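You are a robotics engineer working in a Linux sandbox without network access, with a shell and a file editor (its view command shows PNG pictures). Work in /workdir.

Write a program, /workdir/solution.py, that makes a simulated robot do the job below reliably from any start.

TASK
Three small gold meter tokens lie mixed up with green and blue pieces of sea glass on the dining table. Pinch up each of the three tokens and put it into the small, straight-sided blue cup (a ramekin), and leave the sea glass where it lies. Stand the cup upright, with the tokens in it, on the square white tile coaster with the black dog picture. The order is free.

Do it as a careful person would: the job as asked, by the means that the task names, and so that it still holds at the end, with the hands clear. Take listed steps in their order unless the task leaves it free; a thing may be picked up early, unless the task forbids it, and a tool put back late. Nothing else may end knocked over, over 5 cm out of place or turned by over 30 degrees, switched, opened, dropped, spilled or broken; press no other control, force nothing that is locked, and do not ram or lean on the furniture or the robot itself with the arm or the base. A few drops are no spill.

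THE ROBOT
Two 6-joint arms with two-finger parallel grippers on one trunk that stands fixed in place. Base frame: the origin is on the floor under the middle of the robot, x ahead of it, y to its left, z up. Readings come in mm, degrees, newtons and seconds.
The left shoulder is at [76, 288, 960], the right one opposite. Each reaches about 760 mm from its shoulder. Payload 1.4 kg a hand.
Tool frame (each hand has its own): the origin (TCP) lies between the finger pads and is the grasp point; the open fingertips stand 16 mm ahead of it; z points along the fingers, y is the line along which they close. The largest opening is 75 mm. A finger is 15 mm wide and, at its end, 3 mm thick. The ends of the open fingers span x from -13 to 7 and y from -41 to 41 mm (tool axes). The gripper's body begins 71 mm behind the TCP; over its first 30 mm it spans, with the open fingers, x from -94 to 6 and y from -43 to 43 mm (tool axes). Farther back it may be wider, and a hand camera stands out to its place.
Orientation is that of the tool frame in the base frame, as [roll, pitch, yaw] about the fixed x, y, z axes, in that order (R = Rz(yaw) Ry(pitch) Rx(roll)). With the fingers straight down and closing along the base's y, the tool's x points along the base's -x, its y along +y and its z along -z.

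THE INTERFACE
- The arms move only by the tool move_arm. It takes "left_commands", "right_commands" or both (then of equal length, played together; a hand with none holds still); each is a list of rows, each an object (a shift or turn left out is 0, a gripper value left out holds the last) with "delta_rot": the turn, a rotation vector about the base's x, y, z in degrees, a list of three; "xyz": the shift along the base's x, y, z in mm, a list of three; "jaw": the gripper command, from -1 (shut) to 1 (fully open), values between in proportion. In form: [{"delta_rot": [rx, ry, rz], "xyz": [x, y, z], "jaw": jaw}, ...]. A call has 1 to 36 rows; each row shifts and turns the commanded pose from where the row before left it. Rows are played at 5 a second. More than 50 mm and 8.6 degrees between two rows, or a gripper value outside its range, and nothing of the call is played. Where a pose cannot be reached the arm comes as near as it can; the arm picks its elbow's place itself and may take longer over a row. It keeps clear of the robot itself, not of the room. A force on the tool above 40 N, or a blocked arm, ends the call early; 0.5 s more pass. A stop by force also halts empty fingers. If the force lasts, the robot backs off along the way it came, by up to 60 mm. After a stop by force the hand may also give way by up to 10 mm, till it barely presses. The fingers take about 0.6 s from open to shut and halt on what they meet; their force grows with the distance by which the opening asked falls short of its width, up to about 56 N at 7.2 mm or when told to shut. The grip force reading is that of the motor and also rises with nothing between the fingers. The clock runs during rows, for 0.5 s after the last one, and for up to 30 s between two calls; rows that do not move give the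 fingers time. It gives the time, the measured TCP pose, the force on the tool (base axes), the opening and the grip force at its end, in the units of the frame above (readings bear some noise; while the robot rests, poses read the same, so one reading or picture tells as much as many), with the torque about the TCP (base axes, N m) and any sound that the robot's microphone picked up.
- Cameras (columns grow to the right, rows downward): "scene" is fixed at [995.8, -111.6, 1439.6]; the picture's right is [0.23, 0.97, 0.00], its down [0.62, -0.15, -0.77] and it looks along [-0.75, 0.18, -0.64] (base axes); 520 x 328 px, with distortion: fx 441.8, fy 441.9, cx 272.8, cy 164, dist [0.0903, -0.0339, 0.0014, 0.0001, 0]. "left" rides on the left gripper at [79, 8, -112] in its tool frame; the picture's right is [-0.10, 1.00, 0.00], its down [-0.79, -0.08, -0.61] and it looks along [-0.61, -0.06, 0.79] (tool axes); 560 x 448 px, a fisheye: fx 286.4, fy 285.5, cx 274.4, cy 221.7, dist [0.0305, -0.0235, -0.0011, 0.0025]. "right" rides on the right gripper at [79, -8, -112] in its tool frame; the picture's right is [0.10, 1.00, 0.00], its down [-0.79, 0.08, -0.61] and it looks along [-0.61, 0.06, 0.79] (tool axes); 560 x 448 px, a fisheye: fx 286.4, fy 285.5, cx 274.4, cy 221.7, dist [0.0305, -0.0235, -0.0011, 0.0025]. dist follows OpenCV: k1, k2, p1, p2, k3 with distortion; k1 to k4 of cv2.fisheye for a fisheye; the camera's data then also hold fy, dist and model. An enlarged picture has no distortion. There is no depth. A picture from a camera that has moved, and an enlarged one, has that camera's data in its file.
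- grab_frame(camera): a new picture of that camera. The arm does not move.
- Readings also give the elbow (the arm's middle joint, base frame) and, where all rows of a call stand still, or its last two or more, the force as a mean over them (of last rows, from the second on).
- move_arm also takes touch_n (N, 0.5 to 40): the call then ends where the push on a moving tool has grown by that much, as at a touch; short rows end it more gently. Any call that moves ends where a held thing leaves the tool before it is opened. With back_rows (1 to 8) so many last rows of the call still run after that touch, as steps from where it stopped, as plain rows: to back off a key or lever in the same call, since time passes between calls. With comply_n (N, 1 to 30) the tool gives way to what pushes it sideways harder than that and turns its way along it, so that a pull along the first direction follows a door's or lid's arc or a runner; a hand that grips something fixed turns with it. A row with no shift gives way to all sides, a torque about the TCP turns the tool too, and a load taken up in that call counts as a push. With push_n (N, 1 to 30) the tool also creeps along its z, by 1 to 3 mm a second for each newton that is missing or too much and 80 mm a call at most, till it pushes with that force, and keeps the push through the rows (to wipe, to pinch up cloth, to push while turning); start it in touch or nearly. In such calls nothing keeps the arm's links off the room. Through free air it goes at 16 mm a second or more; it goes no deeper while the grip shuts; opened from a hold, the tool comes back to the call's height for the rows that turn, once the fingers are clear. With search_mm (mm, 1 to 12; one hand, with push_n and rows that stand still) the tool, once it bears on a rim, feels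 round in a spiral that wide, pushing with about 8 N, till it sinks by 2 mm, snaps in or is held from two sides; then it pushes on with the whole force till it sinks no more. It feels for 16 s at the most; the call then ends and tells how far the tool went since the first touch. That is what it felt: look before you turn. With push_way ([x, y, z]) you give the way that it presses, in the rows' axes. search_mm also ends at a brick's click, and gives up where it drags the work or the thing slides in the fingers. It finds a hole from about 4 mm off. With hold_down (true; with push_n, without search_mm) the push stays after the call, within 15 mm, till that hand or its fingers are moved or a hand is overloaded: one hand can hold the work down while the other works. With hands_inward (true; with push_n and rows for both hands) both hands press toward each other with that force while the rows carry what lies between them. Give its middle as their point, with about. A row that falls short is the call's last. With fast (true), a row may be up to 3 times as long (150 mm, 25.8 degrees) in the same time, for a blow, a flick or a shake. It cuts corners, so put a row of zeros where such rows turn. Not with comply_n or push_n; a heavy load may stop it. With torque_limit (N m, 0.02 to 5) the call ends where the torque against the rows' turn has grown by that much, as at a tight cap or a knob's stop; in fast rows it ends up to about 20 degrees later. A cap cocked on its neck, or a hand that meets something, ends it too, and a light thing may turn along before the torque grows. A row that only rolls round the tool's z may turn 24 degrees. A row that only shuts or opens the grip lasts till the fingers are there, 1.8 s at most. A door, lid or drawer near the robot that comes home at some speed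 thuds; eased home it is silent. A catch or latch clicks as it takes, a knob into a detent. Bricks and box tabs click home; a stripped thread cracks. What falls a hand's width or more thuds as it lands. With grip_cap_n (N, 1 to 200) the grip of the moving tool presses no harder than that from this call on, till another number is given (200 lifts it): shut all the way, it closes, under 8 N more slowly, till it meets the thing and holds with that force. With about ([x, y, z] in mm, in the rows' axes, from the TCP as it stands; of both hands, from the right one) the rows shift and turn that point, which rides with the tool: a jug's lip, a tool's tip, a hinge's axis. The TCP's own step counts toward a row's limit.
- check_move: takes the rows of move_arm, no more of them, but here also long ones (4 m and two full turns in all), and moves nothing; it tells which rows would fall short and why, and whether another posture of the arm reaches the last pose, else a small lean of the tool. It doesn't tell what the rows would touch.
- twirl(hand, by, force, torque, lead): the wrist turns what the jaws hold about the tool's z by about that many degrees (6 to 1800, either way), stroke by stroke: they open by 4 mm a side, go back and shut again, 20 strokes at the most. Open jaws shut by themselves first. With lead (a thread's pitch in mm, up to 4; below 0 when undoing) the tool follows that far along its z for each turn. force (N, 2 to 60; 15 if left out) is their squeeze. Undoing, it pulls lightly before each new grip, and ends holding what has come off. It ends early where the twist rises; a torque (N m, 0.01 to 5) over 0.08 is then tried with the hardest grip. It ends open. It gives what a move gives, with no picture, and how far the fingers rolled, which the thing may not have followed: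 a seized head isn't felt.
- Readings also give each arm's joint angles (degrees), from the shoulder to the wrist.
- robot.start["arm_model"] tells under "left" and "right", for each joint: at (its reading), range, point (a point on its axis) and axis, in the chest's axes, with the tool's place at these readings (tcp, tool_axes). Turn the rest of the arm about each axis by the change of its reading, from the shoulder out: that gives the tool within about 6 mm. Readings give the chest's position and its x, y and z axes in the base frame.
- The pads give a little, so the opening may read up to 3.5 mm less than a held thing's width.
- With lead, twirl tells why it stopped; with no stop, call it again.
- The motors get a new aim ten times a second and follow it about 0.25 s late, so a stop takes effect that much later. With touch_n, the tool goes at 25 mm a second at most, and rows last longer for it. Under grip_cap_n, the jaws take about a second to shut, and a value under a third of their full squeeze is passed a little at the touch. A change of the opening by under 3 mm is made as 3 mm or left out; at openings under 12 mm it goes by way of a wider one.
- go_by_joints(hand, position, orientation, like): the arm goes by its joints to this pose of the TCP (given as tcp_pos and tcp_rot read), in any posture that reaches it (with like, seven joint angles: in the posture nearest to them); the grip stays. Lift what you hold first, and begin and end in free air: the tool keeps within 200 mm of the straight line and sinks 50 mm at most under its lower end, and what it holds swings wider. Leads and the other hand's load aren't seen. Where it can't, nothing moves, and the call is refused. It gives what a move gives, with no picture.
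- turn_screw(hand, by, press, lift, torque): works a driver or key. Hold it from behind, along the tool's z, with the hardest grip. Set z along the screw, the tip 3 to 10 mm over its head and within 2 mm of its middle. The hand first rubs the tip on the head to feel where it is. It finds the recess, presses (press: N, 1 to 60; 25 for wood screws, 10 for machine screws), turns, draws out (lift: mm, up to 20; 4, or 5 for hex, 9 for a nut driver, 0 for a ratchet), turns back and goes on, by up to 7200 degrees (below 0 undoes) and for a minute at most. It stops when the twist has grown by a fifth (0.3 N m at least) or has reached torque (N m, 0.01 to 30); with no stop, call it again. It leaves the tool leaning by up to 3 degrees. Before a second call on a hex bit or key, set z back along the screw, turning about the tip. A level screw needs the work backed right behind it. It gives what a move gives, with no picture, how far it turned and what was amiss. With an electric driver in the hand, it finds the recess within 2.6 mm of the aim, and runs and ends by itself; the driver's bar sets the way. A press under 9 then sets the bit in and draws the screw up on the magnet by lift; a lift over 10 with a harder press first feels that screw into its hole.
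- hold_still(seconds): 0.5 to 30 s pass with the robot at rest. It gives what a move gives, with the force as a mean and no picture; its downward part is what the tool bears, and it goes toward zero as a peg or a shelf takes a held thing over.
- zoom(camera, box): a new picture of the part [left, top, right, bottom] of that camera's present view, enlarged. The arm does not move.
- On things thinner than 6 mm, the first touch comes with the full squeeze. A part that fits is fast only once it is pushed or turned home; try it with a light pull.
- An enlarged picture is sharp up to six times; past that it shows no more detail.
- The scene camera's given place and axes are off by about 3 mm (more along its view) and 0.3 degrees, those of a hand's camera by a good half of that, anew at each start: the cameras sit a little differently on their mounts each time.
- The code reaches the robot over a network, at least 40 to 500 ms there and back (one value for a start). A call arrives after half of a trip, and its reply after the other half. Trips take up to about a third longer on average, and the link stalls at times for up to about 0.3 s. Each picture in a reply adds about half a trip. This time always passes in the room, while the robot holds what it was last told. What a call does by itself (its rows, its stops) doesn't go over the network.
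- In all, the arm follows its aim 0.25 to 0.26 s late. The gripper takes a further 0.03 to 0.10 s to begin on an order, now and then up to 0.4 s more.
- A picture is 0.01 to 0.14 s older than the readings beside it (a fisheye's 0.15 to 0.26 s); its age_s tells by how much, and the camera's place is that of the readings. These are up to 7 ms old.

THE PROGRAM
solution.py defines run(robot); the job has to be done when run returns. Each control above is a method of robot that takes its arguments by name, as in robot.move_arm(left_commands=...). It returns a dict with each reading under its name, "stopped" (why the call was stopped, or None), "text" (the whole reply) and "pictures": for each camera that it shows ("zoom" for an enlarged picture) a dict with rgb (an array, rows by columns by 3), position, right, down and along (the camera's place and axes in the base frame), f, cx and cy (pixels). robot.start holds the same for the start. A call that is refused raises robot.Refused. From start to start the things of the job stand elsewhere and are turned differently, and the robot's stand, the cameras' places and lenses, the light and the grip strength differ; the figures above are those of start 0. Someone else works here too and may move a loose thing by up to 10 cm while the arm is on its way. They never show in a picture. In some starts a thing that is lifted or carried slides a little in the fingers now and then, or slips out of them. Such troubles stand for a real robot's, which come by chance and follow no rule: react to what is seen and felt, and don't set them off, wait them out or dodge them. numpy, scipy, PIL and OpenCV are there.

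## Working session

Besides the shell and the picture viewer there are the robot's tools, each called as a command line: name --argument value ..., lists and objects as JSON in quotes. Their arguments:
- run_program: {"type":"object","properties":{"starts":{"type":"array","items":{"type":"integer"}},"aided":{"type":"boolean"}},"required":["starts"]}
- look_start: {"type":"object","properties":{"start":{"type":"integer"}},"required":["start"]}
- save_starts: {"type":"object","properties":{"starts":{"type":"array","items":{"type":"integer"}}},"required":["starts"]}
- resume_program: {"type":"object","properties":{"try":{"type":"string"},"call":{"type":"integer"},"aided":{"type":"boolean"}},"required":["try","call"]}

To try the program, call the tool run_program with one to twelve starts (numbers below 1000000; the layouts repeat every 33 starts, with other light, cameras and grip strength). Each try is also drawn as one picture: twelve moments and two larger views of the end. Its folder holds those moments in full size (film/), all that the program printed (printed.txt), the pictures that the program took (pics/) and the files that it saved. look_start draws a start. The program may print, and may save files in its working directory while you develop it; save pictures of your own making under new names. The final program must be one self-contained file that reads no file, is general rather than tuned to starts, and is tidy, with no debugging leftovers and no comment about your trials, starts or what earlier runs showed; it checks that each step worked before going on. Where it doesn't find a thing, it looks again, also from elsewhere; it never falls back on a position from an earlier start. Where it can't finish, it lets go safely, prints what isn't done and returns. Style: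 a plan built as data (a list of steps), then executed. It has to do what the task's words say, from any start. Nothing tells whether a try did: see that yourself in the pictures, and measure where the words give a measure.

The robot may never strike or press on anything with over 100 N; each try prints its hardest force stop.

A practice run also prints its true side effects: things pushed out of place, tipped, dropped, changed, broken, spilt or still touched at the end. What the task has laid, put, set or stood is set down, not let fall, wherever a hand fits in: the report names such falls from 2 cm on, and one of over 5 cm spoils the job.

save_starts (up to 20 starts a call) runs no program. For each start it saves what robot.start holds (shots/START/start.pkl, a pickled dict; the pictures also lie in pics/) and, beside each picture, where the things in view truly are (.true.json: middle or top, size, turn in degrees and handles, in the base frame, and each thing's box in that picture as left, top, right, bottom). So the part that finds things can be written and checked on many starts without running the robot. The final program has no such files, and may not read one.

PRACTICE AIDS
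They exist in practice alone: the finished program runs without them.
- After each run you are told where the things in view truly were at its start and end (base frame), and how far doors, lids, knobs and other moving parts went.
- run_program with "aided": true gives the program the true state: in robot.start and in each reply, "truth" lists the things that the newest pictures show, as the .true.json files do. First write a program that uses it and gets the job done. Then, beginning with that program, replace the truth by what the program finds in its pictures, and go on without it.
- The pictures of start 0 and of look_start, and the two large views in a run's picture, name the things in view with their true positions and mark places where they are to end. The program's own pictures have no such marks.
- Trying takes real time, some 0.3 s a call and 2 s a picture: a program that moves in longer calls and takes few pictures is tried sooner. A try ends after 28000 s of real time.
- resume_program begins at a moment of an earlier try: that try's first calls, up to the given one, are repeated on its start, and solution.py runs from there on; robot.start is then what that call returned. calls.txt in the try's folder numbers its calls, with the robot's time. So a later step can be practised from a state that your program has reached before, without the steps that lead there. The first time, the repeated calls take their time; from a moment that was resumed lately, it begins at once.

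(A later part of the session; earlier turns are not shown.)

run_program --starts '[2,6,13,16,17,20,22,23,24,30,44,34]' --aided true

```text
start 2: the program ran to its end; ended at 37 s after 36 calls; force stops 0; side effects: none; picture: runs/005_start2/film.png
truly, at the start (base frame, mm): meter token middle [314.0, -62.0, 751.0], turned 127.0 degrees; ramekin middle [390.0, -47.0, 771.0], turned 119.0 degrees; meter token middle [320.0, -15.0, 751.0], turned 177.0 degrees; meter token middle [497.0, -16.0, 751.0], turned 94.0 degrees; tile coaster middle [371.0, -289.0, 754.0], turned 15.0 degrees; sea glass middle [349.0, 110.0, 754.0], turned 180.0 degrees; sea glass middle [491.0, 60.0, 754.0], turned 180.0 degrees; sea glass middle [521.0, -80.0, 754.0], turned 180.0 degrees; candle lid middle [700.0, -200.0, 852.0], turned 180.0 degrees; jar candle middle [700.0, -200.0, 800.0], turned 180.0 degrees
truly, at the end (base frame, mm): meter token middle [314.0, -62.0, 751.0], turned 127.0 degrees; ramekin middle [390.0, -47.0, 771.0], turned 119.0 degrees; meter token middle [320.0, -15.0, 751.0], turned 177.0 degrees; meter token middle [497.0, -16.0, 751.0], turned 94.0 degrees; tile coaster middle [371.0, -289.0, 754.0], turned 15.0 degrees; sea glass middle [349.0, 110.0, 754.0], turned 180.0 degrees; remote control battery flap middle [602.0, 450.0, 768.0], turned to -0.0 degrees (shut 0.0, open 125.0)
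truly, parts that move: remote control battery flap turns from 0 (shut) to 125 (open) degrees: -0 at the start, -0 to -0 on the way, -0 at the end; back charger bay slides from 0 (shut) to 0 (open) mm: -0 at the start, -0 to -0 on the way, -0 at the end; front charger bay slides from 0 (shut) to 0 (open) mm: -0 at the start, -0 to -0 on the way, -0 at the end
d [ 230.  400. 1000.] err [-1.5  1.6 -1.3] [0.2 0.9 0.5] F [-1.2, -1.1, -2.0] w 75.0 0.0 None []
9 r [  42.  169. -100.] [ 2.8 -4.5 64.6] 0 {} cmd [ 272. -231.  900.] err [ 0.4 -1.7  1.2] [-0.2 -0.1 -0.4] F [1.9, 0.8, 1.2] w 38.1 0.0 None []
10 r [ 42. 169. -50.] [0. 0. 0.] None {} cmd [314. -62. 850.] err [-2.1 -2.3 -0.8] [0.3 0.3 0.1] F [-3.0, -3.7, 0.3] w 38.1 0.1 None []
12 r [  0.   0. -25.] [0. 0. 0.] None {} cmd [314. -62. 825.] err [1.3 1.4 2.8] [ 0.7 -0.2  0.1] F [0.6, -0.7, 1.2] w 38.1 0.1 None []
15 r [ 0.  0. 40.] [0. 0. 0.] None {} cmd [314. -62. 865.] err [-2.2 -2.  -5.8] [-0.2  0.7  0. ] F [0.5, -0.6, -2.9] w 38.1 0.0 None []
16 r [38.   7.5 35. ] [  0.   -0.  -31.2] 0 {} cmd [352.  -54.5 900. ] err [-0.7  2.2  2.1] [ 0.4 -0.4  0.7] F [-0.5, -1.7, 0.8] w 38.1 0.0 None []
17 r [ 38.    7.5 -50. ] [-0.  0.  0.] None {} cmd [390. -47. 850.] err [-2.  -0.9  4.9] [-0.2 -0.1 -0.1] F [-3.5, -2.0, -0.1] w 38.1 0.0 None []
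19 r [-35.  16.  50.] [-0.   0.  37.5] 0 {} cmd [355. -31. 900.] err [ 1.  -2.2 -4.6] [-0.7  0.4 -0.4] F [6.2, 4.4, -0.4] w 38.1 0.0 None []
20 r [-35.  16. -50.] [-0.  0. -0.] None {} cmd [320. -15. 850.] err [1.4 2.4 3.5] [0.4 0.1 0.3] F [1.5, 1.4, 1.0] w 38.1 0.2 None []
22 r [  0.   0. -25.] [0. 0. 0.] None {} cmd [320. -15. 825.] err [0.2 1.7 4.7] [ 0.6 -0.1  0.3] F [1.3, -0.6, 1.4] w 38.1 0.0 None []
25 r [ 0.  0. 40.] [0. 0. 0.] None {} cmd [320. -15. 865.] err [-3.5 -2.6 -6.6] [-0.4  0.9  0.2] F [0.4, -1.0, -2.9] w 38.1 0.1 None []
26 r [88.5 -0.5 35. ] [  0.   -0.  -53.5] 0 {} cmd [408.5 -15.5 900. ] err [-2.2  1.5  3.7] [ 0.2 -0.3  0.6] F [2.6, 1.4, -0.2] w 38.1 0.0 None []
27 r [ 88.5  -0.5 -50. ] [0. 0. 0.] None {} cmd [497. -16. 850.] err [1.  1.7 6.3] [-0.1 -0.8 -0.2] F [-7.4, -4.5, -0.5] w 38.1 0.0 None []
29 r [  0.   0. -25.] [0. 0. 0.] None {} cmd [497. -16. 825.] err [1.5 1.7 7.2] [-0.1 -0.8 -0.2] F [-0.3, 1.6, 1.3] w 38.1 0.0 None []
32 r [ 0.  0. 40.] [0. 0. 0.] None {} cmd [497. -16. 865.] err [-1.5 -1.9 -2.6] [-0.6  0.  -0.1] F [-3.1, -1.8, -2.5] w 38.1 0.1 None []
33 r [ -63.  -136.5   35. ] [ -0.    0.  -26.5] 0 {} cmd [ 434.  -152.5  900. ] err [ 0.   0.8 -0.4] [-0.   0.5  0.6] F [6.2, 3.5, 0.5] w 38.1 0.0 None []
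34 r [ -63.  -136.5  -50. ] [ 0. -0.  0.] None {} cmd [ 371. -289.  850.] err [-0.6  0.1 -0.9] [-0.3  0.4  0. ] F [4.0, 0.1, -0.3] w 38.1 0.2 None []
36 r [-141. -111.  150.] [0.4 5.  8.9] None {} cmd [ 230. -400. 1000.] err [-0.4  0.6 -1.2] [-0.3  0.3 -0.1] F [3.0, -0.4, 0.1] w 38.1 0.0 None []

start 6: the program ran to its end; ended at 39 s after 36 calls; force stops 0; side effects: none; picture: runs/005_start6/film.png
truly, at the start (base frame, mm): meter token middle [458.0, -184.0, 751.0], turned 49.0 degrees; ramekin middle [468.0, -37.0, 771.0], turned -43.0 degrees; meter token middle [423.0, -136.0, 751.0], turned 37.0 degrees; meter token middle [577.0, 155.0, 751.0], turned -16.0 degrees; tile coaster middle [443.0, -288.0, 754.0], turned 178.0 degrees; sea glass middle [449.0, 110.0, 754.0], turned 180.0 degrees; sea glass middle [591.0, 60.0, 754.0], turned 180.0 degrees; sea glass middle [621.0, -80.0, 754.0], turned 180.0 degrees
truly, at the end (base frame, mm): meter token middle [458.0, -184.0, 751.0], turned 49.0 degrees; ramekin middle [468.0, -37.0, 771.0], turned -43.0 degrees; meter token middle [423.0, -136.0, 751.0], turned 37.0 degrees; meter token middle [577.0, 155.0, 751.0], turned -16.0 degrees; tile coaster middle [443.0, -288.0, 754.0], turned 178.0 degrees; sea glass middle [449.0, 110.0, 754.0], turned 180.0 degrees
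truly, parts that move: remote control battery flap turns from 0 (shut) to 125 (open) degrees: -0 at the start, -0 to -0 on the way, -0 at the end; front charger bay slides from 0 (shut) to 0 (open) mm: -0 at the start, -0 to -0 on the way, -0 at the end; back charger bay slides from 0 (shut) to 0 (open) mm: -0 at the start, -0 to -0 on the way, -0 at the end; remote control channel up button slides from 0 (shut) to 2 (open) mm: -0 at the start, -0 to -0 on the way, -0 at the end; lighter switch slides from 0 (shut) to 10 (open) mm: 0 at the start, 0 to 0 on the way, 0 at the end; battery tester test button slides from 0 (shut) to 2 (open) mm: -0 at the start, -0 to -0 on the way, -0 at the end
5] [-0.2  0.  -0.3] F [-6.1, 1.1, 0.6] w 38.1 0.2 None []
9 l [ 173.5 -122.5  -50. ] [ 0.  0. -0.] None {} cmd [577. 155. 850.] err [ 5.2 -2.2 15.6] [-0.8 -2.2 -0.3] F [-7.3, 2.3, 0.1] w 38.1 0.0 None []
11 l [  0.   0. -25.] [0. 0. 0.] None {} cmd [577. 155. 825.] err [-10.2   1.9 -19.8] [ 0.7  3.2 -0.3] F [14.7, -5.1, -0.9] w 38.1 0.0 None []
14 l [ 0.  0. 40.] [0. 0. 0.] None {} cmd [577. 155. 865.] err [ 2.1 -1.7 14.6] [-0.9 -2.5 -0.3] F [-6.2, 2.0, 1.1] w 38.1 0.1 None []
15 l [-347.  245.  135.] [0.  5.  0.1] None {} cmd [ 230.  400. 1000.] err [5.7 1.3 4.8] [ 0.8 -0.7  0.5] F [3.3, -0.4, 2.5] w 38.1 0.0 None []
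16 r [ 114.  108. -100.] [  0.3 -10.    3. ] 0 {} cmd [ 344. -292.  900.] err [-0.4 -0.9  2.5] [ 0.1 -0.6  0.3] F [-2.9, -1.0, 1.2] w 38.1 0.1 None []
17 r [114. 108. -50.] [-0. -0. -0.] None {} cmd [ 458. -184.  850.] err [-0.6 -2.8  2.2] [ 0.3 -0.5  0.4] F [-4.0, -2.3, 0.2] w 38.1 0.0 None []
19 r [  0.   0. -25.] [0. 0. 0.] None {} cmd [ 458. -184.  825.] err [ 2.7 -1.2  5.9] [ 0.4 -0.7  0.3] F [-1.1, -0.2, 1.2] w 38.1 0.0 None []
22 r [ 0.  0. 40.] [0. 0. 0.] None {} cmd [ 458. -184.  865.] err [-2.9 -1.5 -8. ] [-0.2  1.1  0.3] F [0.0, -0.9, -3.2] w 38.1 0.1 None []
23 r [ 5.  73.5 35. ] [ 0.  -0.  12.3] 0 {} cmd [ 463.  -110.5  900. ] err [ 1.7 -1.   3. ] [ 0.2 -0.4 -0.5] F [0.9, -0.2, 0.7] w 38.1 0.0 None []
24 r [  5.   73.5 -50. ] [-0. -0. -0.] None {} cmd [468. -37. 850.] err [-1.9 -3.1  3.7] [0.2 0.1 0.2] F [-4.2, -3.9, -1.1] w 38.1 0.0 None []
26 r [-22.5 -49.5  50. ] [-0.  -0.  28.7] 0 {} cmd [445.5 -86.5 900. ] err [ 2.   2.1 -4. ] [-0.4  0.  -0.3] F [7.4, 5.6, 0.5] w 38.1 0.1 None []
27 r [-22.5 -49.5 -50. ] [-0.  0. -0.] None {} cmd [ 423. -136.  850.] err [-0.2  0.4 -3.2] [-0.3  0.4 -0.2] F [4.1, 2.5, -0.3] w 38.1 0.0 None []
29 r [  0.   0. -25.] [0. 0. 0.] None {} cmd [ 423. -136.  825.] err [2.  1.1 5.3] [ 0.2 -0.6 -0.2] F [-0.8, 0.4, 1.3] w 38.1 0.1 None []
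32 r [ 0.  0. 40.] [0. 0. 0.] None {} cmd [ 423. -136.  865.] err [-3.  -1.4 -6.8] [-0.5  0.9 -0.2] F [-2.9, 0.3, -2.8] w 38.1 0.0 None []
33 r [ 10. -76.  35.] [ -1.7   4.9 -50.3] 0 {} cmd [ 433. -212.  900.] err [-1.4  0.7 -4.6] [-0.1  0.6  0.8] F [-3.1, -0.7, -2.0] w 38.1 0.1 None []
34 r [ 10. -76. -50.] [ 0. -0.  0.] None {} cmd [ 443. -288.  850.] err [2.4 0.  6.1] [-0.3 -0.7 -0.3] F [0.8, -0.2, 1.9] w 38.1 0.0 None []
36 r [-213. -112.  150.] [0.3 5.  6.3] None {} cmd [ 230. -400. 1000.] err [-0.2  1.4 -0.7] [-0.1  0.5  0.1] F [0.5, 1.3, -3.2] w 38.1 0.1 None []

start 13: the program ran to its end; ended at 35 s after 36 calls; force stops 0; side effects: none; picture: runs/005_start13/film.png
truly, at the start (base frame, mm): meter token middle [415.0, 0.0, 751.0], turned -79.0 degrees; ramekin middle [518.0, -125.0, 771.0], turned 70.0 degrees; meter token middle [424.0, 56.0, 751.0], turned -118.0 degrees; meter token middle [435.0, -48.0, 751.0], turned 38.0 degrees; tile coaster middle [489.0, -293.0, 754.0], turned -43.0 degrees; sea glass middle [621.0, -80.0, 754.0], turned 180.0 degrees; sea glass middle [449.0, 110.0, 754.0], turned 180.0 degrees
truly, at the end (base frame, mm): meter token middle [415.0, 0.0, 751.0], turned -79.0 degrees; ramekin middle [518.0, -125.0, 771.0], turned 70.0 degrees; meter token middle [424.0, 56.0, 751.0], turned -118.0 degrees; meter token middle [435.0, -48.0, 751.0], turned 38.0 degrees; tile coaster middle [489.0, -293.0, 754.0], turned -43.0 degrees; sea glass middle [449.0, 110.0, 754.0], turned 180.0 degrees
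truly, parts that move: back charger bay slides from 0 (shut) to 0 (open) mm: -0 at the start, -0 to -0 on the way, -0 at the end; front charger bay slides from 0 (shut) to 0 (open) mm: -0 at the start, -0 to -0 on the way, -0 at the end
2] F [-1.6, 1.5, 1.4] w 38.1 0.1 None []
9 l [  97. -172.  -50.] [ 0. -0. -0.] None {} cmd [424.  56. 850.] err [2.8 1.2 4. ] [-0.5 -0.4 -0.1] F [-5.0, 3.1, -1.0] w 38.1 0.1 None []
11 l [  0.   0. -25.] [0. 0. 0.] None {} cmd [424.  56. 825.] err [ 3.2 -0.7  5.9] [-0.6 -0.4 -0.2] F [0.0, 0.9, 1.6] w 38.1 0.1 None []
14 l [ 0.  0. 40.] [0. 0. 0.] None {} cmd [424.  56. 865.] err [ -1.3   3.2 -11.5] [ 0.6  1.3 -0.1] F [0.4, -1.0, -2.5] w 38.1 0.1 None []
15 l [-194.  344.  135.] [ 1.2  4.9 27.3] None {} cmd [ 230.  400. 1000.] err [-0.8  1.2 -2.3] [-0.1  0.7  0.1] F [0.8, -1.2, -3.0] w 38.1 0.0 None []
16 r [  92.5  200.  -100. ] [-0.9  4.9 20.1] 0 {} cmd [ 322.5 -200.   900. ] err [-2.7 -3.   4.2] [ 0.1  0.  -0.1] F [-2.9, -1.3, -1.3] w 38.1 0.1 None []
17 r [ 92.5 200.  -50. ] [-0. -0. -0.] None {} cmd [415.   0. 850.] err [-0.5 -1.1  3.6] [ 0.6 -0.3  0.2] F [-4.7, -5.0, -0.7] w 38.1 0.1 None []
19 r [  0.   0. -25.] [0. 0. 0.] None {} cmd [415.   0. 825.] err [1.7 0.4 6.6] [ 0.8 -0.5  0.2] F [0.7, 0.2, 1.6] w 38.1 0.1 None []
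22 r [ 0.  0. 40.] [0. 0. 0.] None {} cmd [415.   0. 865.] err [ -3.8  -4.  -10. ] [-0.5  1.1  0.2] F [-1.9, -1.7, -2.2] w 38.1 0.0 None []
23 r [ 51.5 -62.5  35. ] [  7.3 -13.2  17.2] 0 {} cmd [466.5 -62.5 900. ] err [ 1.  -0.3 -4.1] [-0.5  0.5 -0.4] F [1.5, 2.0, 0.7] w 38.1 0.0 None []
24 r [ 51.5 -62.5 -50. ] [ 0. -0. -0.] None {} cmd [ 518. -125.  850.] err [-3.1 -1.4  1.3] [-0.4  0.3 -0.4] F [-5.0, -1.9, -0.4] w 38.1 0.1 None []
26 r [-41.5  38.5  50. ] [-8.7 12.2 -4. ] 0 {} cmd [476.5 -86.5 900. ] err [2.1 0.  2.8] [ 0.5 -0.4  0.2] F [-12.3, -6.3, -2.1] w 38.1 0.0 None []
27 r [-41.5  38.5 -50. ] [-0.  0. -0.] None {} cmd [435. -48. 850.] err [-2.2 -1.9 -5.4] [-0.1  0.8  0.3] F [6.3, 4.2, -0.4] w 38.1 0.1 None []
29 r [  0.   0. -25.] [0. 0. 0.] None {} cmd [435. -48. 825.] err [1.6 0.1 5.4] [ 0.7 -0.4  0.2] F [1.8, 0.9, 1.6] w 38.1 0.1 None []
32 r [ 0.  0. 40.] [0. 0. 0.] None {} cmd [435. -48. 865.] err [-2.  -2.1 -8. ] [-0.2  1.1  0.2] F [-4.3, -3.5, -1.5] w 38.1 0.0 None []
33 r [  27.  -122.5   35. ] [  6.9 -13.4 -12.6] 0 {} cmd [ 462.  -170.5  900. ] err [-1.1  0.2 -3.4] [-0.3  0.7 -0.5] F [3.9, 1.2, -1.0] w 38.1 0.0 None []
34 r [  27.  -122.5  -50. ] [ 0. -0. -0.] None {} cmd [ 489. -293.  850.] err [-1.8  0.6  2.9] [-0.2  0.2 -0.5] F [-3.1, 0.8, 0.0] w 38.1 0.1 None []
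36 r [-259. -107.  150.] [ -1.8   9.9 -20.8] None {} cmd [ 230. -400. 1000.] err [-1.6 -0.2 -5.7] [0.4 0.9 0.1] F [1.5, 1.0, -2.8] w 38.1 0.1 None []

start 16: the program ran to its end; ended at 34 s after 36 calls; force stops 0; side effects: none; picture: runs/005_start16/film.png
truly, at the start (base frame, mm): meter token middle [455.0, 95.0, 751.0], turned 61.0 degrees; ramekin middle [506.0, 19.0, 771.0], turned 0.0 degrees; meter token middle [420.0, -13.0, 751.0], turned -61.0 degrees; meter token middle [538.0, 88.0, 751.0], turned 7.0 degrees; tile coaster middle [450.0, -138.0, 754.0], turned -116.0 degrees; sea glass middle [449.0, 160.0, 754.0], turned 180.0 degrees; sea glass middle [591.0, 110.0, 754.0], turned 180.0 degrees; sea glass middle [621.0, -30.0, 754.0], turned 180.0 degrees
truly, at the end (base frame, mm): meter token middle [455.0, 95.0, 751.0], turned 61.0 degrees; ramekin middle [506.0, 19.0, 771.0], turned 0.0 degrees; meter token middle [420.0, -13.0, 751.0], turned -61.0 degrees; meter token middle [538.0, 88.0, 751.0], turned 7.0 degrees; tile coaster middle [450.0, -138.0, 754.0], turned -116.0 degrees; sea glass middle [449.0, 160.0, 754.0], turned 180.0 degrees
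truly, parts that move: back charger bay slides from 0 (shut) to 0 (open) mm: -0 at the start, -0 to -0 on the way, -0 at the end; front charger bay slides from 0 (shut) to 0 (open) mm: -0 at the start, -0 to -0 on the way, -0 at the end; lighter switch slides from 0 (shut) to 10 (open) mm: 0 at the start, 0 to 0 on the way, 0 at the end; remote control battery flap turns from 0 (shut) to 125 (open) degrees: -0 at the start, -0 to -0 on the way, -0 at the end
 0.9] [0.3 0.  0.9] F [-2.8, 1.3, 0.2] w 38.1 0.2 None []
9 l [ 112.5 -152.5  -50. ] [-0.  0.  0.] None {} cmd [455.  95. 850.] err [0.7 2.  3. ] [-0.3 -0.4 -0.3] F [-4.5, 3.6, 0.5] w 38.1 0.0 None []
11 l [  0.   0. -25.] [0. 0. 0.] None {} cmd [455.  95. 825.] err [ 3.1 -0.2  5.3] [-0.4 -0.5 -0.2] F [0.1, 0.0, 1.5] w 38.1 0.2 None []
14 l [ 0.  0. 40.] [0. 0. 0.] None {} cmd [455.  95. 865.] err [-3.4  3.1 -8.7] [ 0.5  1.3 -0.3] F [3.0, -0.4, -1.8] w 38.1 0.1 None []
15 l [ 25.5 -38.   35. ] [ 2.2  4.6 27.5] 0 {} cmd [480.5  57.  900. ] err [1.4 1.3 4.3] [-0.7 -0.4 -0.3] F [-7.3, 5.0, -1.6] w 38.1 0.1 None []
16 l [ 25.5 -38.  -50. ] [ 0. -0.  0.] None {} cmd [506.  19. 850.] err [ 0.7 -0.5  5. ] [-0.8 -0.4 -0.5] F [-7.4, 5.3, -0.4] w 38.1 0.0 None []
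18 l [16.  34.5 50. ] [-0.5 -5.  10.6] 0 {} cmd [522.   53.5 900. ] err [-2.4 -1.7 -5.5] [ 0.2  0.8 -0.6] F [5.1, -3.2, 0.1] w 38.1 0.1 None []
19 l [ 16.   34.5 -50. ] [-0.  0. -0.] None {} cmd [538.  88. 850.] err [-1.7  1.6 -7.8] [0.7 0.8 0.2] F [5.5, -3.0, -0.6] w 38.1 0.1 None []
21 l [  0.   0. -25.] [0. 0. 0.] None {} cmd [538.  88. 825.] err [ 2.1 -0.3  3.1] [ 0.2 -0.4  0.3] F [3.0, -1.1, 2.1] w 38.1 0.0 None []
24 l [ 0.  0. 40.] [0. 0. 0.] None {} cmd [538.  88. 865.] err [ -2.3   2.  -12.2] [0.9 1.1 0.2] F [-7.6, 3.5, -2.8] w 38.1 0.0 None []
25 l [-308.  312.  135.] [ 0.1 10.   0.9] None {} cmd [ 230.  400. 1000.] err [-1.   1.1 -3.5] [-0.1  0.9  0.4] F [0.6, -2.0, -3.3] w 38.1 0.1 None []
26 r [  95.   193.5 -100. ] [ 2.3 -4.6 53.6] 0 {} cmd [ 325.  -206.5  900. ] err [-3.3 -1.8 -1.7] [-0.4  0.3 -0.5] F [1.3, -1.5, -0.2] w 38.1 0.0 None []
27 r [ 95.  193.5 -50. ] [-0.  0. -0.] None {} cmd [420. -13. 850.] err [ 1.3 -1.7  4.5] [ 0.6 -0.5  0.2] F [-4.8, -2.7, -0.1] w 38.1 0.1 None []
29 r [  0.   0. -25.] [0. 0. 0.] None {} cmd [420. -13. 825.] err [ 2.5 -1.   7.8] [ 0.7 -0.5  0.2] F [0.3, 0.4, 1.8] w 38.1 0.1 None []
32 r [ 0.  0. 40.] [0. 0. 0.] None {} cmd [420. -13. 865.] err [ -1.5  -3.5 -10.9] [-0.6  1.2  0.1] F [2.0, 2.1, -2.5] w 38.1 0.2 None []
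33 r [ 15.  -62.5  35. ] [ -5.    9.  -48.5] 0 {} cmd [435.  -75.5 900. ] err [-2.2  1.5  2.8] [ 0.2 -0.1  0.5] F [-10.4, -4.6, -2.2] w 38.1 0.1 None []
34 r [ 15.  -62.5 -50. ] [-0. -0.  0.] None {} cmd [ 450. -138.  850.] err [-1.4 -2.2 -6.3] [-0.9  0.9 -0.2] F [6.6, 2.5, -0.8] w 38.1 0.0 None []
36 r [-220. -262.  150.] [ 0.2 -5.  -5. ] None {} cmd [ 230. -400. 1000.] err [-1.4  0.  -1.2] [-0.   0.6  0.2] F [1.4, -1.1, 0.4] w 38.1 0.2 None []

start 17: the program ran to its end; ended at 39 s after 36 calls; force stops 0; side effects: none; picture: runs/005_start17/film.png
truly, at the start (base frame, mm): meter token middle [515.0, 32.0, 751.0], turned -54.0 degrees; ramekin middle [516.0, -46.0, 771.0], turned -12.0 degrees; meter token middle [416.0, -75.0, 751.0], turned -12.0 degrees; meter token middle [476.0, 34.0, 751.0], turned 12.0 degrees; tile coaster middle [480.0, -224.0, 754.0], turned 129.0 degrees; sea glass middle [449.0, 110.0, 754.0], turned -180.0 degrees; sea glass middle [591.0, 61.0, 754.0], turned -180.0 degrees; sea glass middle [621.0, -80.0, 754.0], turned -180.0 degrees
truly, at the end (base frame, mm): meter token middle [515.0, 32.0, 751.0], turned -54.0 degrees; ramekin middle [516.0, -46.0, 771.0], turned -12.0 degrees; meter token middle [416.0, -75.0, 751.0], turned -12.0 degrees; meter token middle [476.0, 34.0, 751.0], turned 12.0 degrees; tile coaster middle [480.0, -224.0, 754.0], turned 129.0 degrees; sea glass middle [449.0, 110.0, 754.0], turned -180.0 degrees
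truly, parts that move: remote control battery flap turns from 0 (shut) to 125 (open) degrees: -0 at the start, -0 to -0 on the way, -0 at the end; back charger bay slides from 0 (shut) to 0 (open) mm: -0 at the start, -0 to -0 on the way, -0 at the end; front charger bay slides from 0 (shut) to 0 (open) mm: -0 at the start, -0 to -0 on the way, -0 at the end; lighter switch slides from 0 (shut) to 10 (open) mm: 0 at the start, 0 to 0 on the way, 0 at the end
  4.7  0.4] [0.2 0.1 0.6] F [-3.5, 0.8, -0.9] w 38.1 0.1 None []
9 l [ 142.5 -184.   -50. ] [0. 0. 0.] None {} cmd [515.  32. 850.] err [3.7 1.1 3.9] [-0.4 -0.6 -0.2] F [-7.6, 5.0, -0.3] w 38.1 0.0 None []
11 l [  0.   0. -25.] [0. 0. 0.] None {} cmd [515.  32. 825.] err [ 6.  -0.6  7.7] [-0.6 -0.8 -0.1] F [0.5, 0.1, 1.4] w 38.1 0.1 None []
14 l [ 0.  0. 40.] [0. 0. 0.] None {} cmd [515.  32. 865.] err [ 2.5  1.7 -5.9] [ 0.1  0.4 -0.1] F [3.5, -1.2, -1.0] w 38.1 0.0 None []
15 l [-19.5   1.   35. ] [-0.  -0.  30.8] 0 {} cmd [495.5  33.  900. ] err [ 3.   0.  -7.5] [-0.   0.4 -0.2] F [0.9, 0.7, -2.0] w 38.1 0.0 None []
16 l [-19.5   1.  -50. ] [0. 0. 0.] None {} cmd [476.  34. 850.] err [ 1.2  0.  -6.9] [ 0.2  0.8 -0.1] F [5.5, -3.9, -0.3] w 38.1 0.0 None []
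18 l [  0.   0. -25.] [0. 0. 0.] None {} cmd [476.  34. 825.] err [ 2.7 -1.4  4.4] [-0.5 -0.3 -0.1] F [2.6, -1.4, 0.5] w 38.1 0.1 None []
21 l [ 0.  0. 40.] [0. 0. 0.] None {} cmd [476.  34. 865.] err [ -1.    1.1 -12. ] [ 0.6  1.4 -0.1] F [-1.3, 1.5, -3.3] w 38.1 0.0 None []
22 l [-246.  366.  135.] [ 1.9  9.9 21.5] None {} cmd [ 230.  400. 1000.] err [ 1.5 -1.3 -3.7] [ 0.1  0.3 -0.1] F [1.2, -0.8, -0.1] w 38.1 0.1 None []
23 r [ 143.  177. -100.] [  0.5 -10.    5.8] 0 {} cmd [ 373. -223.  900.] err [-6.6 -0.3  0.6] [0.1 0.4 0.1] F [-1.6, -0.8, -0.5] w 38.1 0.2 None []
24 r [143. 177. -50.] [0. 0. 0.] None {} cmd [516. -46. 850.] err [-0.6  1.2  4.8] [ 0.4 -0.3  0.1] F [-7.0, -3.6, -0.2] w 38.1 0.1 None []
26 r [-50.  -14.5  50. ] [-1.4  4.8 21.8] 0 {} cmd [466.  -60.5 900. ] err [ 1.5  1.5 -5.5] [-0.3 -0.1 -0.3] F [0.0, 0.0, -0.8] w 38.1 0.0 None []
27 r [-50.  -14.5 -50. ] [ 0.  0. -0.] None {} cmd [416. -75. 850.] err [ 2.7 -2.  -6.9] [-0.5  0.4  0.2] F [5.0, 3.3, -0.4] w 38.1 0.1 None []
29 r [  0.   0. -25.] [0. 0. 0.] None {} cmd [416. -75. 825.] err [5.4 0.3 6.5] [ 0.4 -0.9  0.1] F [0.9, 0.5, 2.2] w 38.1 0.1 None []
32 r [ 0.  0. 40.] [0. 0. 0.] None {} cmd [416. -75. 865.] err [-1.  -4.5 -8.9] [-0.9  1.1  0.2] F [-0.1, 0.3, -2.6] w 38.1 0.1 None []
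33 r [ 32.  -74.5  35. ] [ -2.1   9.9 -31.1] 0 {} cmd [ 448.  -149.5  900. ] err [-2.1  2.1  3.3] [ 0.3 -0.4  0.4] F [-10.0, -3.7, -1.1] w 38.1 0.0 None []
34 r [ 32.  -74.5 -50. ] [-0.  0. -0.] None {} cmd [ 480. -224.  850.] err [ 2.7 -1.3  6.4] [-0.3 -0.9 -0.2] F [-1.0, 0.7, 1.4] w 38.1 0.1 None []
36 r [-250. -176.  150.] [-0.2 -5.   3.5] None {} cmd [ 230. -400. 1000.] err [ 0.4 -3.   0.1] [-0.5  0.1 -0.1] F [2.2, -0.3, -0.3] w 38.1 0.0 None []

start 20: the program ran to its end; ended at 40 s after 36 calls; force stops 0; side effects: none; picture: runs/005_start20/film.png
truly, at the start (base frame, mm): meter token middle [449.0, 44.0, 751.0], turned 174.0 degrees; ramekin middle [465.0, -67.0, 771.0], turned 81.0 degrees; meter token middle [561.0, -55.0, 751.0], turned 120.0 degrees; meter token middle [509.0, 83.0, 751.0], turned 42.0 degrees; tile coaster middle [474.0, -322.0, 754.0], turned -32.0 degrees; sea glass middle [449.0, 110.0, 754.0], turned 180.0 degrees; sea glass middle [591.0, 60.0, 754.0], turned 180.0 degrees; sea glass middle [621.0, -80.0, 754.0], turned 180.0 degrees
truly, at the end (base frame, mm): meter token middle [449.0, 44.0, 751.0], turned 174.0 degrees; ramekin middle [465.0, -67.0, 771.0], turned 81.0 degrees; meter token middle [561.0, -55.0, 751.0], turned 120.0 degrees; meter token middle [509.0, 83.0, 751.0], turned 42.0 degrees; tile coaster middle [474.0, -322.0, 754.0], turned -32.0 degrees; sea glass middle [449.0, 110.0, 754.0], turned 180.0 degrees
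truly, parts that move: back charger bay slides from 0 (shut) to 0 (open) mm: -0 at the start, -0 to -0 on the way, -0 at the end; front charger bay slides from 0 (shut) to 0 (open) mm: -0 at the start, -0 to -0 on the way, -0 at the end; lighter switch slides from 0 (shut) to 10 (open) mm: 0 at the start, 0 to 0 on the way, 0 at the end
cmd [449.  44. 850.] err [-0.7  2.4  2.5] [-0.4 -0.4 -0.2] F [-6.2, 4.9, -0.8] w 38.0 0.1 None []
11 l [  0.   0. -25.] [0. 0. 0.] None {} cmd [449.  44. 825.] err [2.7 0.  4.5] [-0.4 -0.5 -0.1] F [-0.6, 1.3, 1.1] w 38.0 0.1 None []
14 l [ 0.  0. 40.] [0. 0. 0.] None {} cmd [449.  44. 865.] err [-0.8  0.5 -6.2] [ 0.2  0.6 -0. ] F [-3.7, 2.5, -2.2] w 38.0 0.0 None []
15 l [30.  19.5 35. ] [ -5.  -14.2 -15.2] 0 {} cmd [479.   63.5 900. ] err [-1.6 -2.2 -5.8] [0.5 0.6 0.1] F [9.0, -4.6, 1.8] w 38.0 0.0 None []
16 l [ 30.   19.5 -50. ] [-0. -0.  0.] None {} cmd [509.  83. 850.] err [-2.  -2.5  6.2] [ 0.1 -0.8  0.3] F [-0.1, 0.2, 1.2] w 38.0 0.0 None []
18 l [  0.   0. -25.] [0. 0. 0.] None {} cmd [509.  83. 825.] err [-1.5 -2.2  6. ] [ 0.1 -0.7  0.2] F [-0.2, -0.5, 1.4] w 38.0 0.0 None []
21 l [ 0.  0. 40.] [0. 0. 0.] None {} cmd [509.  83. 865.] err [ -7.5   0.9 -11.8] [1.1 1.2 0.2] F [-1.0, 0.2, -3.1] w 38.0 0.0 None []
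22 l [-279.  317.  135.] [ 2.4  9.8 27. ] None {} cmd [ 230.  400. 1000.] err [-0.8  2.  -4.4] [-0.   0.8  0.2] F [0.0, -1.3, -2.8] w 38.0 0.0 None []
23 r [ 117.5  166.5 -100. ] [ 3.7 -9.5 42.2] 0 {} cmd [ 347.5 -233.5  900. ] err [-2.9 -4.4  1.2] [-0.3  0.3 -0.8] F [1.9, 0.1, -0.1] w 38.0 0.0 None []
24 r [117.5 166.5 -50. ] [ 0. -0.  0.] None {} cmd [465. -67. 850.] err [ 0.5 -1.3  5.5] [ 0.6 -0.5  0. ] F [-5.1, -3.3, 0.1] w 38.0 0.1 None []
26 r [48.  6. 50.] [  0.    0.  -30.3] 0 {} cmd [513. -61. 900.] err [-0.8  4.3  4.5] [ 0.4 -0.7  0.5] F [-7.5, -4.7, -1.4] w 38.0 0.0 None []
27 r [ 48.   6. -50.] [-0.  0.  0.] None {} cmd [561. -55. 850.] err [0.4 1.9 8.1] [ 0.  -0.9 -0.2] F [-8.6, -3.3, -0.2] w 38.0 0.0 None []
29 r [  0.   0. -25.] [0. 0. 0.] None {} cmd [561. -55. 825.] err [ -2.5   0.  -10.2] [-1.   0.9 -0.1] F [10.5, 5.9, -0.8] w 38.0 0.1 None []
32 r [ 0.  0. 40.] [0. 0. 0.] None {} cmd [561. -55. 865.] err [ 3.5  2.7 -4.1] [ 0.3 -1.5 -0.2] F [-6.0, -2.0, 1.8] w 38.0 0.1 None ["row 1 (row 1: the arm can't take that pose from this posture; short by 10.0 mm and 0.0 degrees)"]
33 r [ -45.2 -134.9   39.1] [-0.3  1.5  0. ] 0 {} cmd [ 519.2 -187.2  900. ] err [-0.9  3.7 -7.3] [-0.4  1.   0.2] F [0.5, -0.4, -0.3] w 38.0 0.1 None []
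34 r [ -45.2 -134.8  -50. ] [ 0. -0. -0.] None {} cmd [ 474. -322.  850.] err [ -7.9   0.1 -12.2] [-0.6  2.3  0. ] F [4.8, 0.6, -0.7] w 38.0 0.2 None []
36 r [-244.  -78.  150.] [ -1.   10.  -11.8] None {} cmd [ 230. -400. 1000.] err [-8.4 -4.7 -7.7] [ 0.4  2.  -0. ] F [-0.3, 0.2, -1.3] w 38.0 0.0 None []

start 22: the program ran to its end; ended at 35 s after 36 calls; force stops 0; side effects: none; picture: runs/005_start22/film.png
truly, at the start (base frame, mm): meter token middle [414.0, 25.0, 751.0], turned 60.0 degrees; ramekin middle [530.0, -40.0, 771.0], turned 180.0 degrees; meter token middle [453.0, -32.0, 751.0], turned 117.0 degrees; meter token middle [542.0, 39.0, 751.0], turned -4.0 degrees; tile coaster middle [476.0, -172.0, 754.0], turned 130.0 degrees; sea glass middle [449.0, 110.0, 754.0], turned 180.0 degrees; sea glass middle [591.0, 60.0, 754.0], turned 180.0 degrees; sea glass middle [621.0, -80.0, 754.0], turned 180.0 degrees
truly, at the end (base frame, mm): meter token middle [414.0, 25.0, 751.0], turned 60.0 degrees; ramekin middle [530.0, -40.0, 771.0], turned 180.0 degrees; meter token middle [453.0, -32.0, 751.0], turned 117.0 degrees; meter token middle [542.0, 39.0, 751.0], turned -4.0 degrees; tile coaster middle [476.0, -172.0, 754.0], turned 130.0 degrees; sea glass middle [449.0, 110.0, 754.0], turned 180.0 degrees
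truly, parts that move: back charger bay slides from 0 (shut) to 0 (open) mm: -0 at the start, -0 to -0 on the way, -0 at the end; front charger bay slides from 0 (shut) to 0 (open) mm: -0 at the start, -0 to -0 on the way, -0 at the end; lighter switch slides from 0 (shut) to 10 (open) mm: 0 at the start, 0 to 0 on the way, 0 at the end
one {} cmd [414.  25. 850.] err [2.6 1.9 5.1] [-0.6 -0.3 -0.3] F [-5.6, 3.6, -0.6] w 38.0 0.0 None []
11 l [  0.   0. -25.] [0. 0. 0.] None {} cmd [414.  25. 825.] err [3.6 0.7 8.4] [-0.7 -0.4 -0.3] F [-0.2, -0.3, 1.5] w 38.0 0.1 None []
14 l [ 0.  0. 40.] [0. 0. 0.] None {} cmd [414.  25. 865.] err [ -2.5   3.9 -10.6] [ 0.7  1.4 -0.3] F [-0.2, -0.1, -3.6] w 38.0 0.0 None []
15 l [64.  7. 35.] [-3.6 -3.5 -4. ] 0 {} cmd [478.  32. 900.] err [-0.7  3.1  2.9] [-0.2 -0.7  0.4] F [-9.9, 6.0, -3.8] w 38.0 0.1 None []
16 l [ 64.   7. -50.] [-0.  0. -0.] None {} cmd [542.  39. 850.] err [0.2 0.7 5.7] [-0.2 -1.   0.4] F [-8.8, 3.7, -0.9] w 38.0 0.0 None []
18 l [  0.   0. -25.] [0. 0. 0.] None {} cmd [542.  39. 825.] err [ 0.8 -0.1  8.6] [-0.1 -0.9  0.4] F [0.0, -0.7, 1.8] w 38.0 0.1 None []
21 l [ 0.  0. 40.] [0. 0. 0.] None {} cmd [542.  39. 865.] err [0.9 0.5 6.8] [-0.3 -1.   0.4] F [-11.6, 6.4, -1.3] w 38.0 0.1 None []
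22 l [-312.  361.  135.] [ 4.2  9.4 47.8] None {} cmd [ 230.  400. 1000.] err [-0.2  0.3 -2. ] [-0.   0.7  0. ] F [3.2, 2.6, 1.8] w 38.0 0.1 None []
23 r [ 150.  180. -100.] [ 1.4 -4.9 31.3] 0 {} cmd [ 380. -220.  900.] err [-1.5 -4.4  0.4] [-0.1  0.3 -0.5] F [-4.6, -0.7, -0.2] w 38.0 0.2 None []
24 r [150. 180. -50.] [ 0.  0. -0.] None {} cmd [530. -40. 850.] err [ 4.9 -0.6 12.1] [ 1.3 -1.7  0.5] F [-10.0, -6.3, 0.0] w 38.0 0.1 None []
26 r [-38.5   4.   50. ] [-5.7  8.2  6.5] 0 {} cmd [491.5 -36.  900. ] err [ 32.7  -5.6 -39. ] [ 5.4 -7.6 -5.6] F [-6.1, -4.0, -0.5] w 38.0 0.1 None ["row 1 (row 1: the arm can't take that pose from this posture; short by 20.0 mm and 4.0 degrees)"]
27 r [-71.2   9.6 -11. ] [-5.4  7.6  5.6] None {} cmd [453. -32. 850.] err [ -8.9  -3.6 -19.8] [-2.1  3.4 -0. ] F [11.6, 8.3, -0.6] w 38.0 0.1 None []
29 r [  0.   0. -25.] [0. 0. 0.] None {} cmd [453. -32. 825.] err [ -3.7  -0.1 -10.2] [-0.9  1.7 -0. ] F [8.8, 5.5, 0.8] w 38.0 0.0 None []
32 r [ 0.  0. 40.] [0. 0. 0.] None {} cmd [453. -32. 865.] err [-2.6  1.1 -6.1] [-0.6  1.2  0.1] F [-1.7, -1.9, -2.9] w 38.0 0.1 None []
33 r [ 11.5 -70.   35. ] [  4.3  -9.1 -25.3] 0 {} cmd [ 464.5 -102.   900. ] err [-4.3  2.7 -8.5] [-0.4  1.7  0.6] F [9.4, 4.1, 1.2] w 38.0 0.1 None []
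34 r [ 11.5 -70.  -50. ] [ 0. -0. -0.] None {} cmd [ 476. -172.  850.] err [-3.4 -0.9 -6.6] [-0.7  1.4 -0.1] F [3.5, 1.4, -0.1] w 38.0 0.0 None []
36 r [-246. -228.  150.] [ -0.5   5.  -12.5] None {} cmd [ 230. -400. 1000.] err [-4.2  0.1 -4.4] [-0.2  1.6  0.4] F [-0.5, -0.4, -1.3] w 38.0 0.1 None []

start 23: the program ran to its end; ended at 35 s after 36 calls; force stops 0; side effects: none; picture: runs/005_start23/film.png
truly, at the start (base frame, mm): meter token middle [566.0, -34.0, 751.0], turned -69.0 degrees; ramekin middle [423.0, -17.0, 771.0], turned -139.0 degrees; meter token middle [409.0, 78.0, 751.0], turned -61.0 degrees; meter token middle [371.0, 42.0, 751.0], turned -157.0 degrees; tile coaster middle [501.0, -148.0, 754.0], turned -29.0 degrees; sea glass middle [310.0, 42.0, 754.0], turned -135.0 degrees; sea glass middle [445.0, 107.0, 754.0], turned -135.0 degrees; sea glass middle [566.0, 29.0, 754.0], turned -135.0 degrees; back charger bay middle [504.0, 327.0, 786.0], slid to -0.0 (shut 0.0, open 0.0); front charger bay middle [475.0, 357.0, 786.0], slid to -0.0 (shut 0.0, open 0.0); battery charger middle [486.0, 334.0, 765.0], turned -135.0 degrees
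truly, at the end (base frame, mm): meter token middle [566.0, -34.0, 751.0], turned -69.0 degrees; ramekin middle [423.0, -17.0, 771.0], turned -139.0 degrees; meter token middle [409.0, 78.0, 751.0], turned -61.0 degrees; meter token middle [371.0, 42.0, 751.0], turned -157.0 degrees; tile coaster middle [501.0, -148.0, 754.0], turned -29.0 degrees; remote control battery flap middle [249.0, 461.0, 768.0], turned to -0.0 degrees (shut 0.0, open 125.0); remote control channel up button middle [317.0, 504.0, 772.0], slid to -0.0 (shut 0.0, open 2.0); remote control middle [299.0, 511.0, 760.0], turned -45.0 degrees; candle snuffer middle [387.0, 472.0, 766.0], turned -45.0 degrees; remote control power button middle [343.0, 555.0, 772.0], slid to -0.0 (shut 0.0, open 2.0); lighter switch middle [433.0, 433.0, 767.0], slid to 0.0 (shut 0.0, open 10.0); arc lighter middle [448.0, 448.0, 757.0], turned -45.0 degrees; front charger bay middle [475.0, 357.0, 786.0], slid to -0.0 (shut 0.0, open 0.0); battery charger middle [486.0, 334.0, 765.0], turned -135.0 degrees; back charger bay middle [504.0, 327.0, 786.0], slid to -0.0 (shut 0.0, open 0.0); pillar candle middle [580.0, 509.0, 776.0], turned -135.0 degrees
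truly, parts that move: back charger bay slides from 0 (shut) to 0 (open) mm: -0 at the start, -0 to -0 on the way, -0 at the end; front charger bay slides from 0 (shut) to 0 (open) mm: -0 at the start, -0 to -0 on the way, -0 at the end; remote control battery flap turns from 0 (shut) to 125 (open) degrees: -0 at the start, -0 to -0 on the way, -0 at the end; remote control channel up button slides from 0 (shut) to 2 (open) mm: -0 at the start, -0 to -0 on the way, -0 at the end; remote control channel down button slides from 0 (shut) to 2 (open) mm: -0 at the start, -0 to -0 on the way, -0 at the end; battery tester test button slides from 0 (shut) to 2 (open) mm: -0 at the start, -0 to -0 on the way, -0 at the end; remote control power button slides from 0 (shut) to 2 (open) mm: -0 at the start, -0 to -0 on the way, -0 at the end; lighter switch slides from 0 (shut) to 10 (open) mm: 0 at the start, 0 to 0 on the way, 0 at the end
rr [-1.   0.5  2.5] [ 0.  -0.1  0. ] F [-1.5, 0.4, 1.1] w 38.1 0.0 None []
9 l [  89.5 -161.   -50. ] [-0.  0.  0.] None {} cmd [409.  78. 850.] err [-2.3  3.4  1.1] [-0.4 -0.2 -0.4] F [-3.4, 2.4, -0.2] w 38.1 0.1 None []
11 l [  0.   0. -25.] [0. 0. 0.] None {} cmd [409.  78. 825.] err [2.  0.1 5.3] [-0.6 -0.4 -0.3] F [0.1, 0.6, 2.1] w 38.1 0.1 None []
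14 l [ 0.  0. 40.] [0. 0. 0.] None {} cmd [409.  78. 865.] err [-0.9  2.7 -7.2] [ 0.3  1.  -0.2] F [2.8, -1.2, -3.0] w 38.1 0.0 None []
15 l [-19. -18.  35.] [-2.3 -4.5 17.7] 0 {} cmd [390.  60. 900.] err [ 2.5 -1.5 -2.8] [-0.1  0.3 -0.3] F [4.7, -2.0, 0.8] w 38.1 0.1 None []
16 l [-19. -18. -50.] [-0.  0.  0.] None {} cmd [371.  42. 850.] err [ 0.  -1.6  4.4] [-0.6 -0.1 -0.4] F [-0.1, 0.5, 1.2] w 38.1 0.1 None []
18 l [  0.   0. -25.] [0. 0. 0.] None {} cmd [371.  42. 825.] err [-1.3 -0.6  4.4] [-0.5 -0.  -0.4] F [-0.4, 0.3, 2.0] w 38.1 0.1 None []
21 l [ 0.  0. 40.] [0. 0. 0.] None {} cmd [371.  42. 865.] err [-2.9  2.1 -7. ] [ 0.4  1.  -0.3] F [-0.7, 0.4, -2.8] w 38.1 0.0 None []
22 l [-141.  358.  135.] [ 1.6  9.9 18.4] None {} cmd [ 230.  400. 1000.] err [-0.6  0.7 -2.5] [0.4 0.  0.3] F [-2.7, -2.0, -3.4] w 38.1 0.0 None []
23 r [ 168.  183. -100.] [  1.9 -14.9  14.4] 0 {} cmd [ 398. -217.  900.] err [-1.5 -1.8 -0.9] [-0.   0.4 -0.1] F [-0.5, -0.4, -0.1] w 38.1 0.0 None []
24 r [168. 183. -50.] [-0. -0. -0.] None {} cmd [566. -34. 850.] err [ 4.2  1.8 11.4] [ 0.7 -1.   0.1] F [-12.4, -7.8, -2.9] w 38.1 0.1 None []
26 r [  0.   0. -25.] [0. 0. 0.] None {} cmd [566. -34. 825.] err [-0.7 -1.4 -6.5] [-0.5  1.3 -0. ] F [9.6, 5.0, 0.6] w 38.1 0.0 None []
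29 r [ 0.  0. 40.] [0. 0. 0.] None {} cmd [566. -34. 865.] err [ 7.8  3.  21.6] [ 1.4 -2.3  0.1] F [-7.7, -5.0, 0.3] w 38.1 0.0 None []
30 r [-71.5   8.5  35. ] [-3.   4.2 42.1] 0 {} cmd [494.5 -25.5 900. ] err [ 5.7 -0.7 -0.8] [ 0.1 -0.2 -0.6] F [8.5, 4.2, 1.5] w 38.1 0.1 None []
31 r [-71.5   8.5 -50. ] [ 0. -0. -0.] None {} cmd [423. -17. 850.] err [ 1.9 -1.1 -6.8] [-0.2  0.9  0.1] F [4.2, 3.3, -0.1] w 38.1 0.1 None []
33 r [ 39.  -65.5  50. ] [ -0.   -0.  -47.4] 0 {} cmd [462.  -82.5 900. ] err [-1.   1.  -5.4] [-0.2  0.9  0.7] F [4.0, 2.4, -0.8] w 38.1 0.0 None []
34 r [ 39.  -65.5 -50. ] [-0. -0.  0.] None {} cmd [ 501. -148.  850.] err [0.8 0.7 7.1] [ 0.  -0.6 -0.1] F [-0.3, 0.6, 2.1] w 38.1 0.0 None []
36 r [-271. -252.  150.] [-0.8 10.  -9.1] None {} cmd [ 230. -400. 1000.] err [ 2.8  3.1 -2.3] [ 0.2  0.5 -0.1] F [0.8, 0.7, -1.6] w 38.1 0.1 None []

start 24: the program ran to its end; ended at 36 s after 36 calls; force stops 0; side effects: none; picture: runs/005_start24/film.png
truly, at the start (base frame, mm): meter token middle [388.0, -91.0, 751.0], turned 30.0 degrees; ramekin middle [479.0, -18.0, 771.0], turned -171.0 degrees; meter token middle [422.0, 68.0, 751.0], turned 84.0 degrees; meter token middle [596.0, 95.0, 751.0], turned -72.0 degrees; tile coaster middle [447.0, -280.0, 754.0], turned -66.0 degrees; sea glass middle [399.0, 110.0, 754.0], turned 180.0 degrees; sea glass middle [571.0, -80.0, 754.0], turned 180.0 degrees; sea glass middle [541.0, 60.0, 754.0], turned 180.0 degrees
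truly, at the end (base frame, mm): meter token middle [388.0, -91.0, 751.0], turned 30.0 degrees; ramekin middle [479.0, -18.0, 771.0], turned -171.0 degrees; meter token middle [422.0, 68.0, 751.0], turned 84.0 degrees; meter token middle [596.0, 95.0, 751.0], turned -72.0 degrees; tile coaster middle [447.0, -280.0, 754.0], turned -66.0 degrees; sea glass middle [399.0, 110.0, 754.0], turned 180.0 degrees
truly, parts that move: remote control battery flap turns from 0 (shut) to 125 (open) degrees: -0 at the start, -0 to -0 on the way, -0 at the end; front charger bay slides from 0 (shut) to 0 (open) mm: -0 at the start, -0 to -0 on the way, -0 at the end; back charger bay slides from 0 (shut) to 0 (open) mm: -0 at the start, -0 to -0 on the way, -0 at the end; lighter switch slides from 0 (shut) to 10 (open) mm: 0 at the start, 0 to 0 on the way, 0 at the end
  0. ] [-0.   0.2  0.5] F [-4.3, 1.2, -0.7] w 38.0 0.0 None []
9 l [  96. -166.  -50.] [ 0. -0. -0.] None {} cmd [422.  68. 850.] err [-1.2  0.2  4.9] [-0.5 -0.2 -0. ] F [-4.7, 4.4, -1.0] w 38.0 0.1 None []
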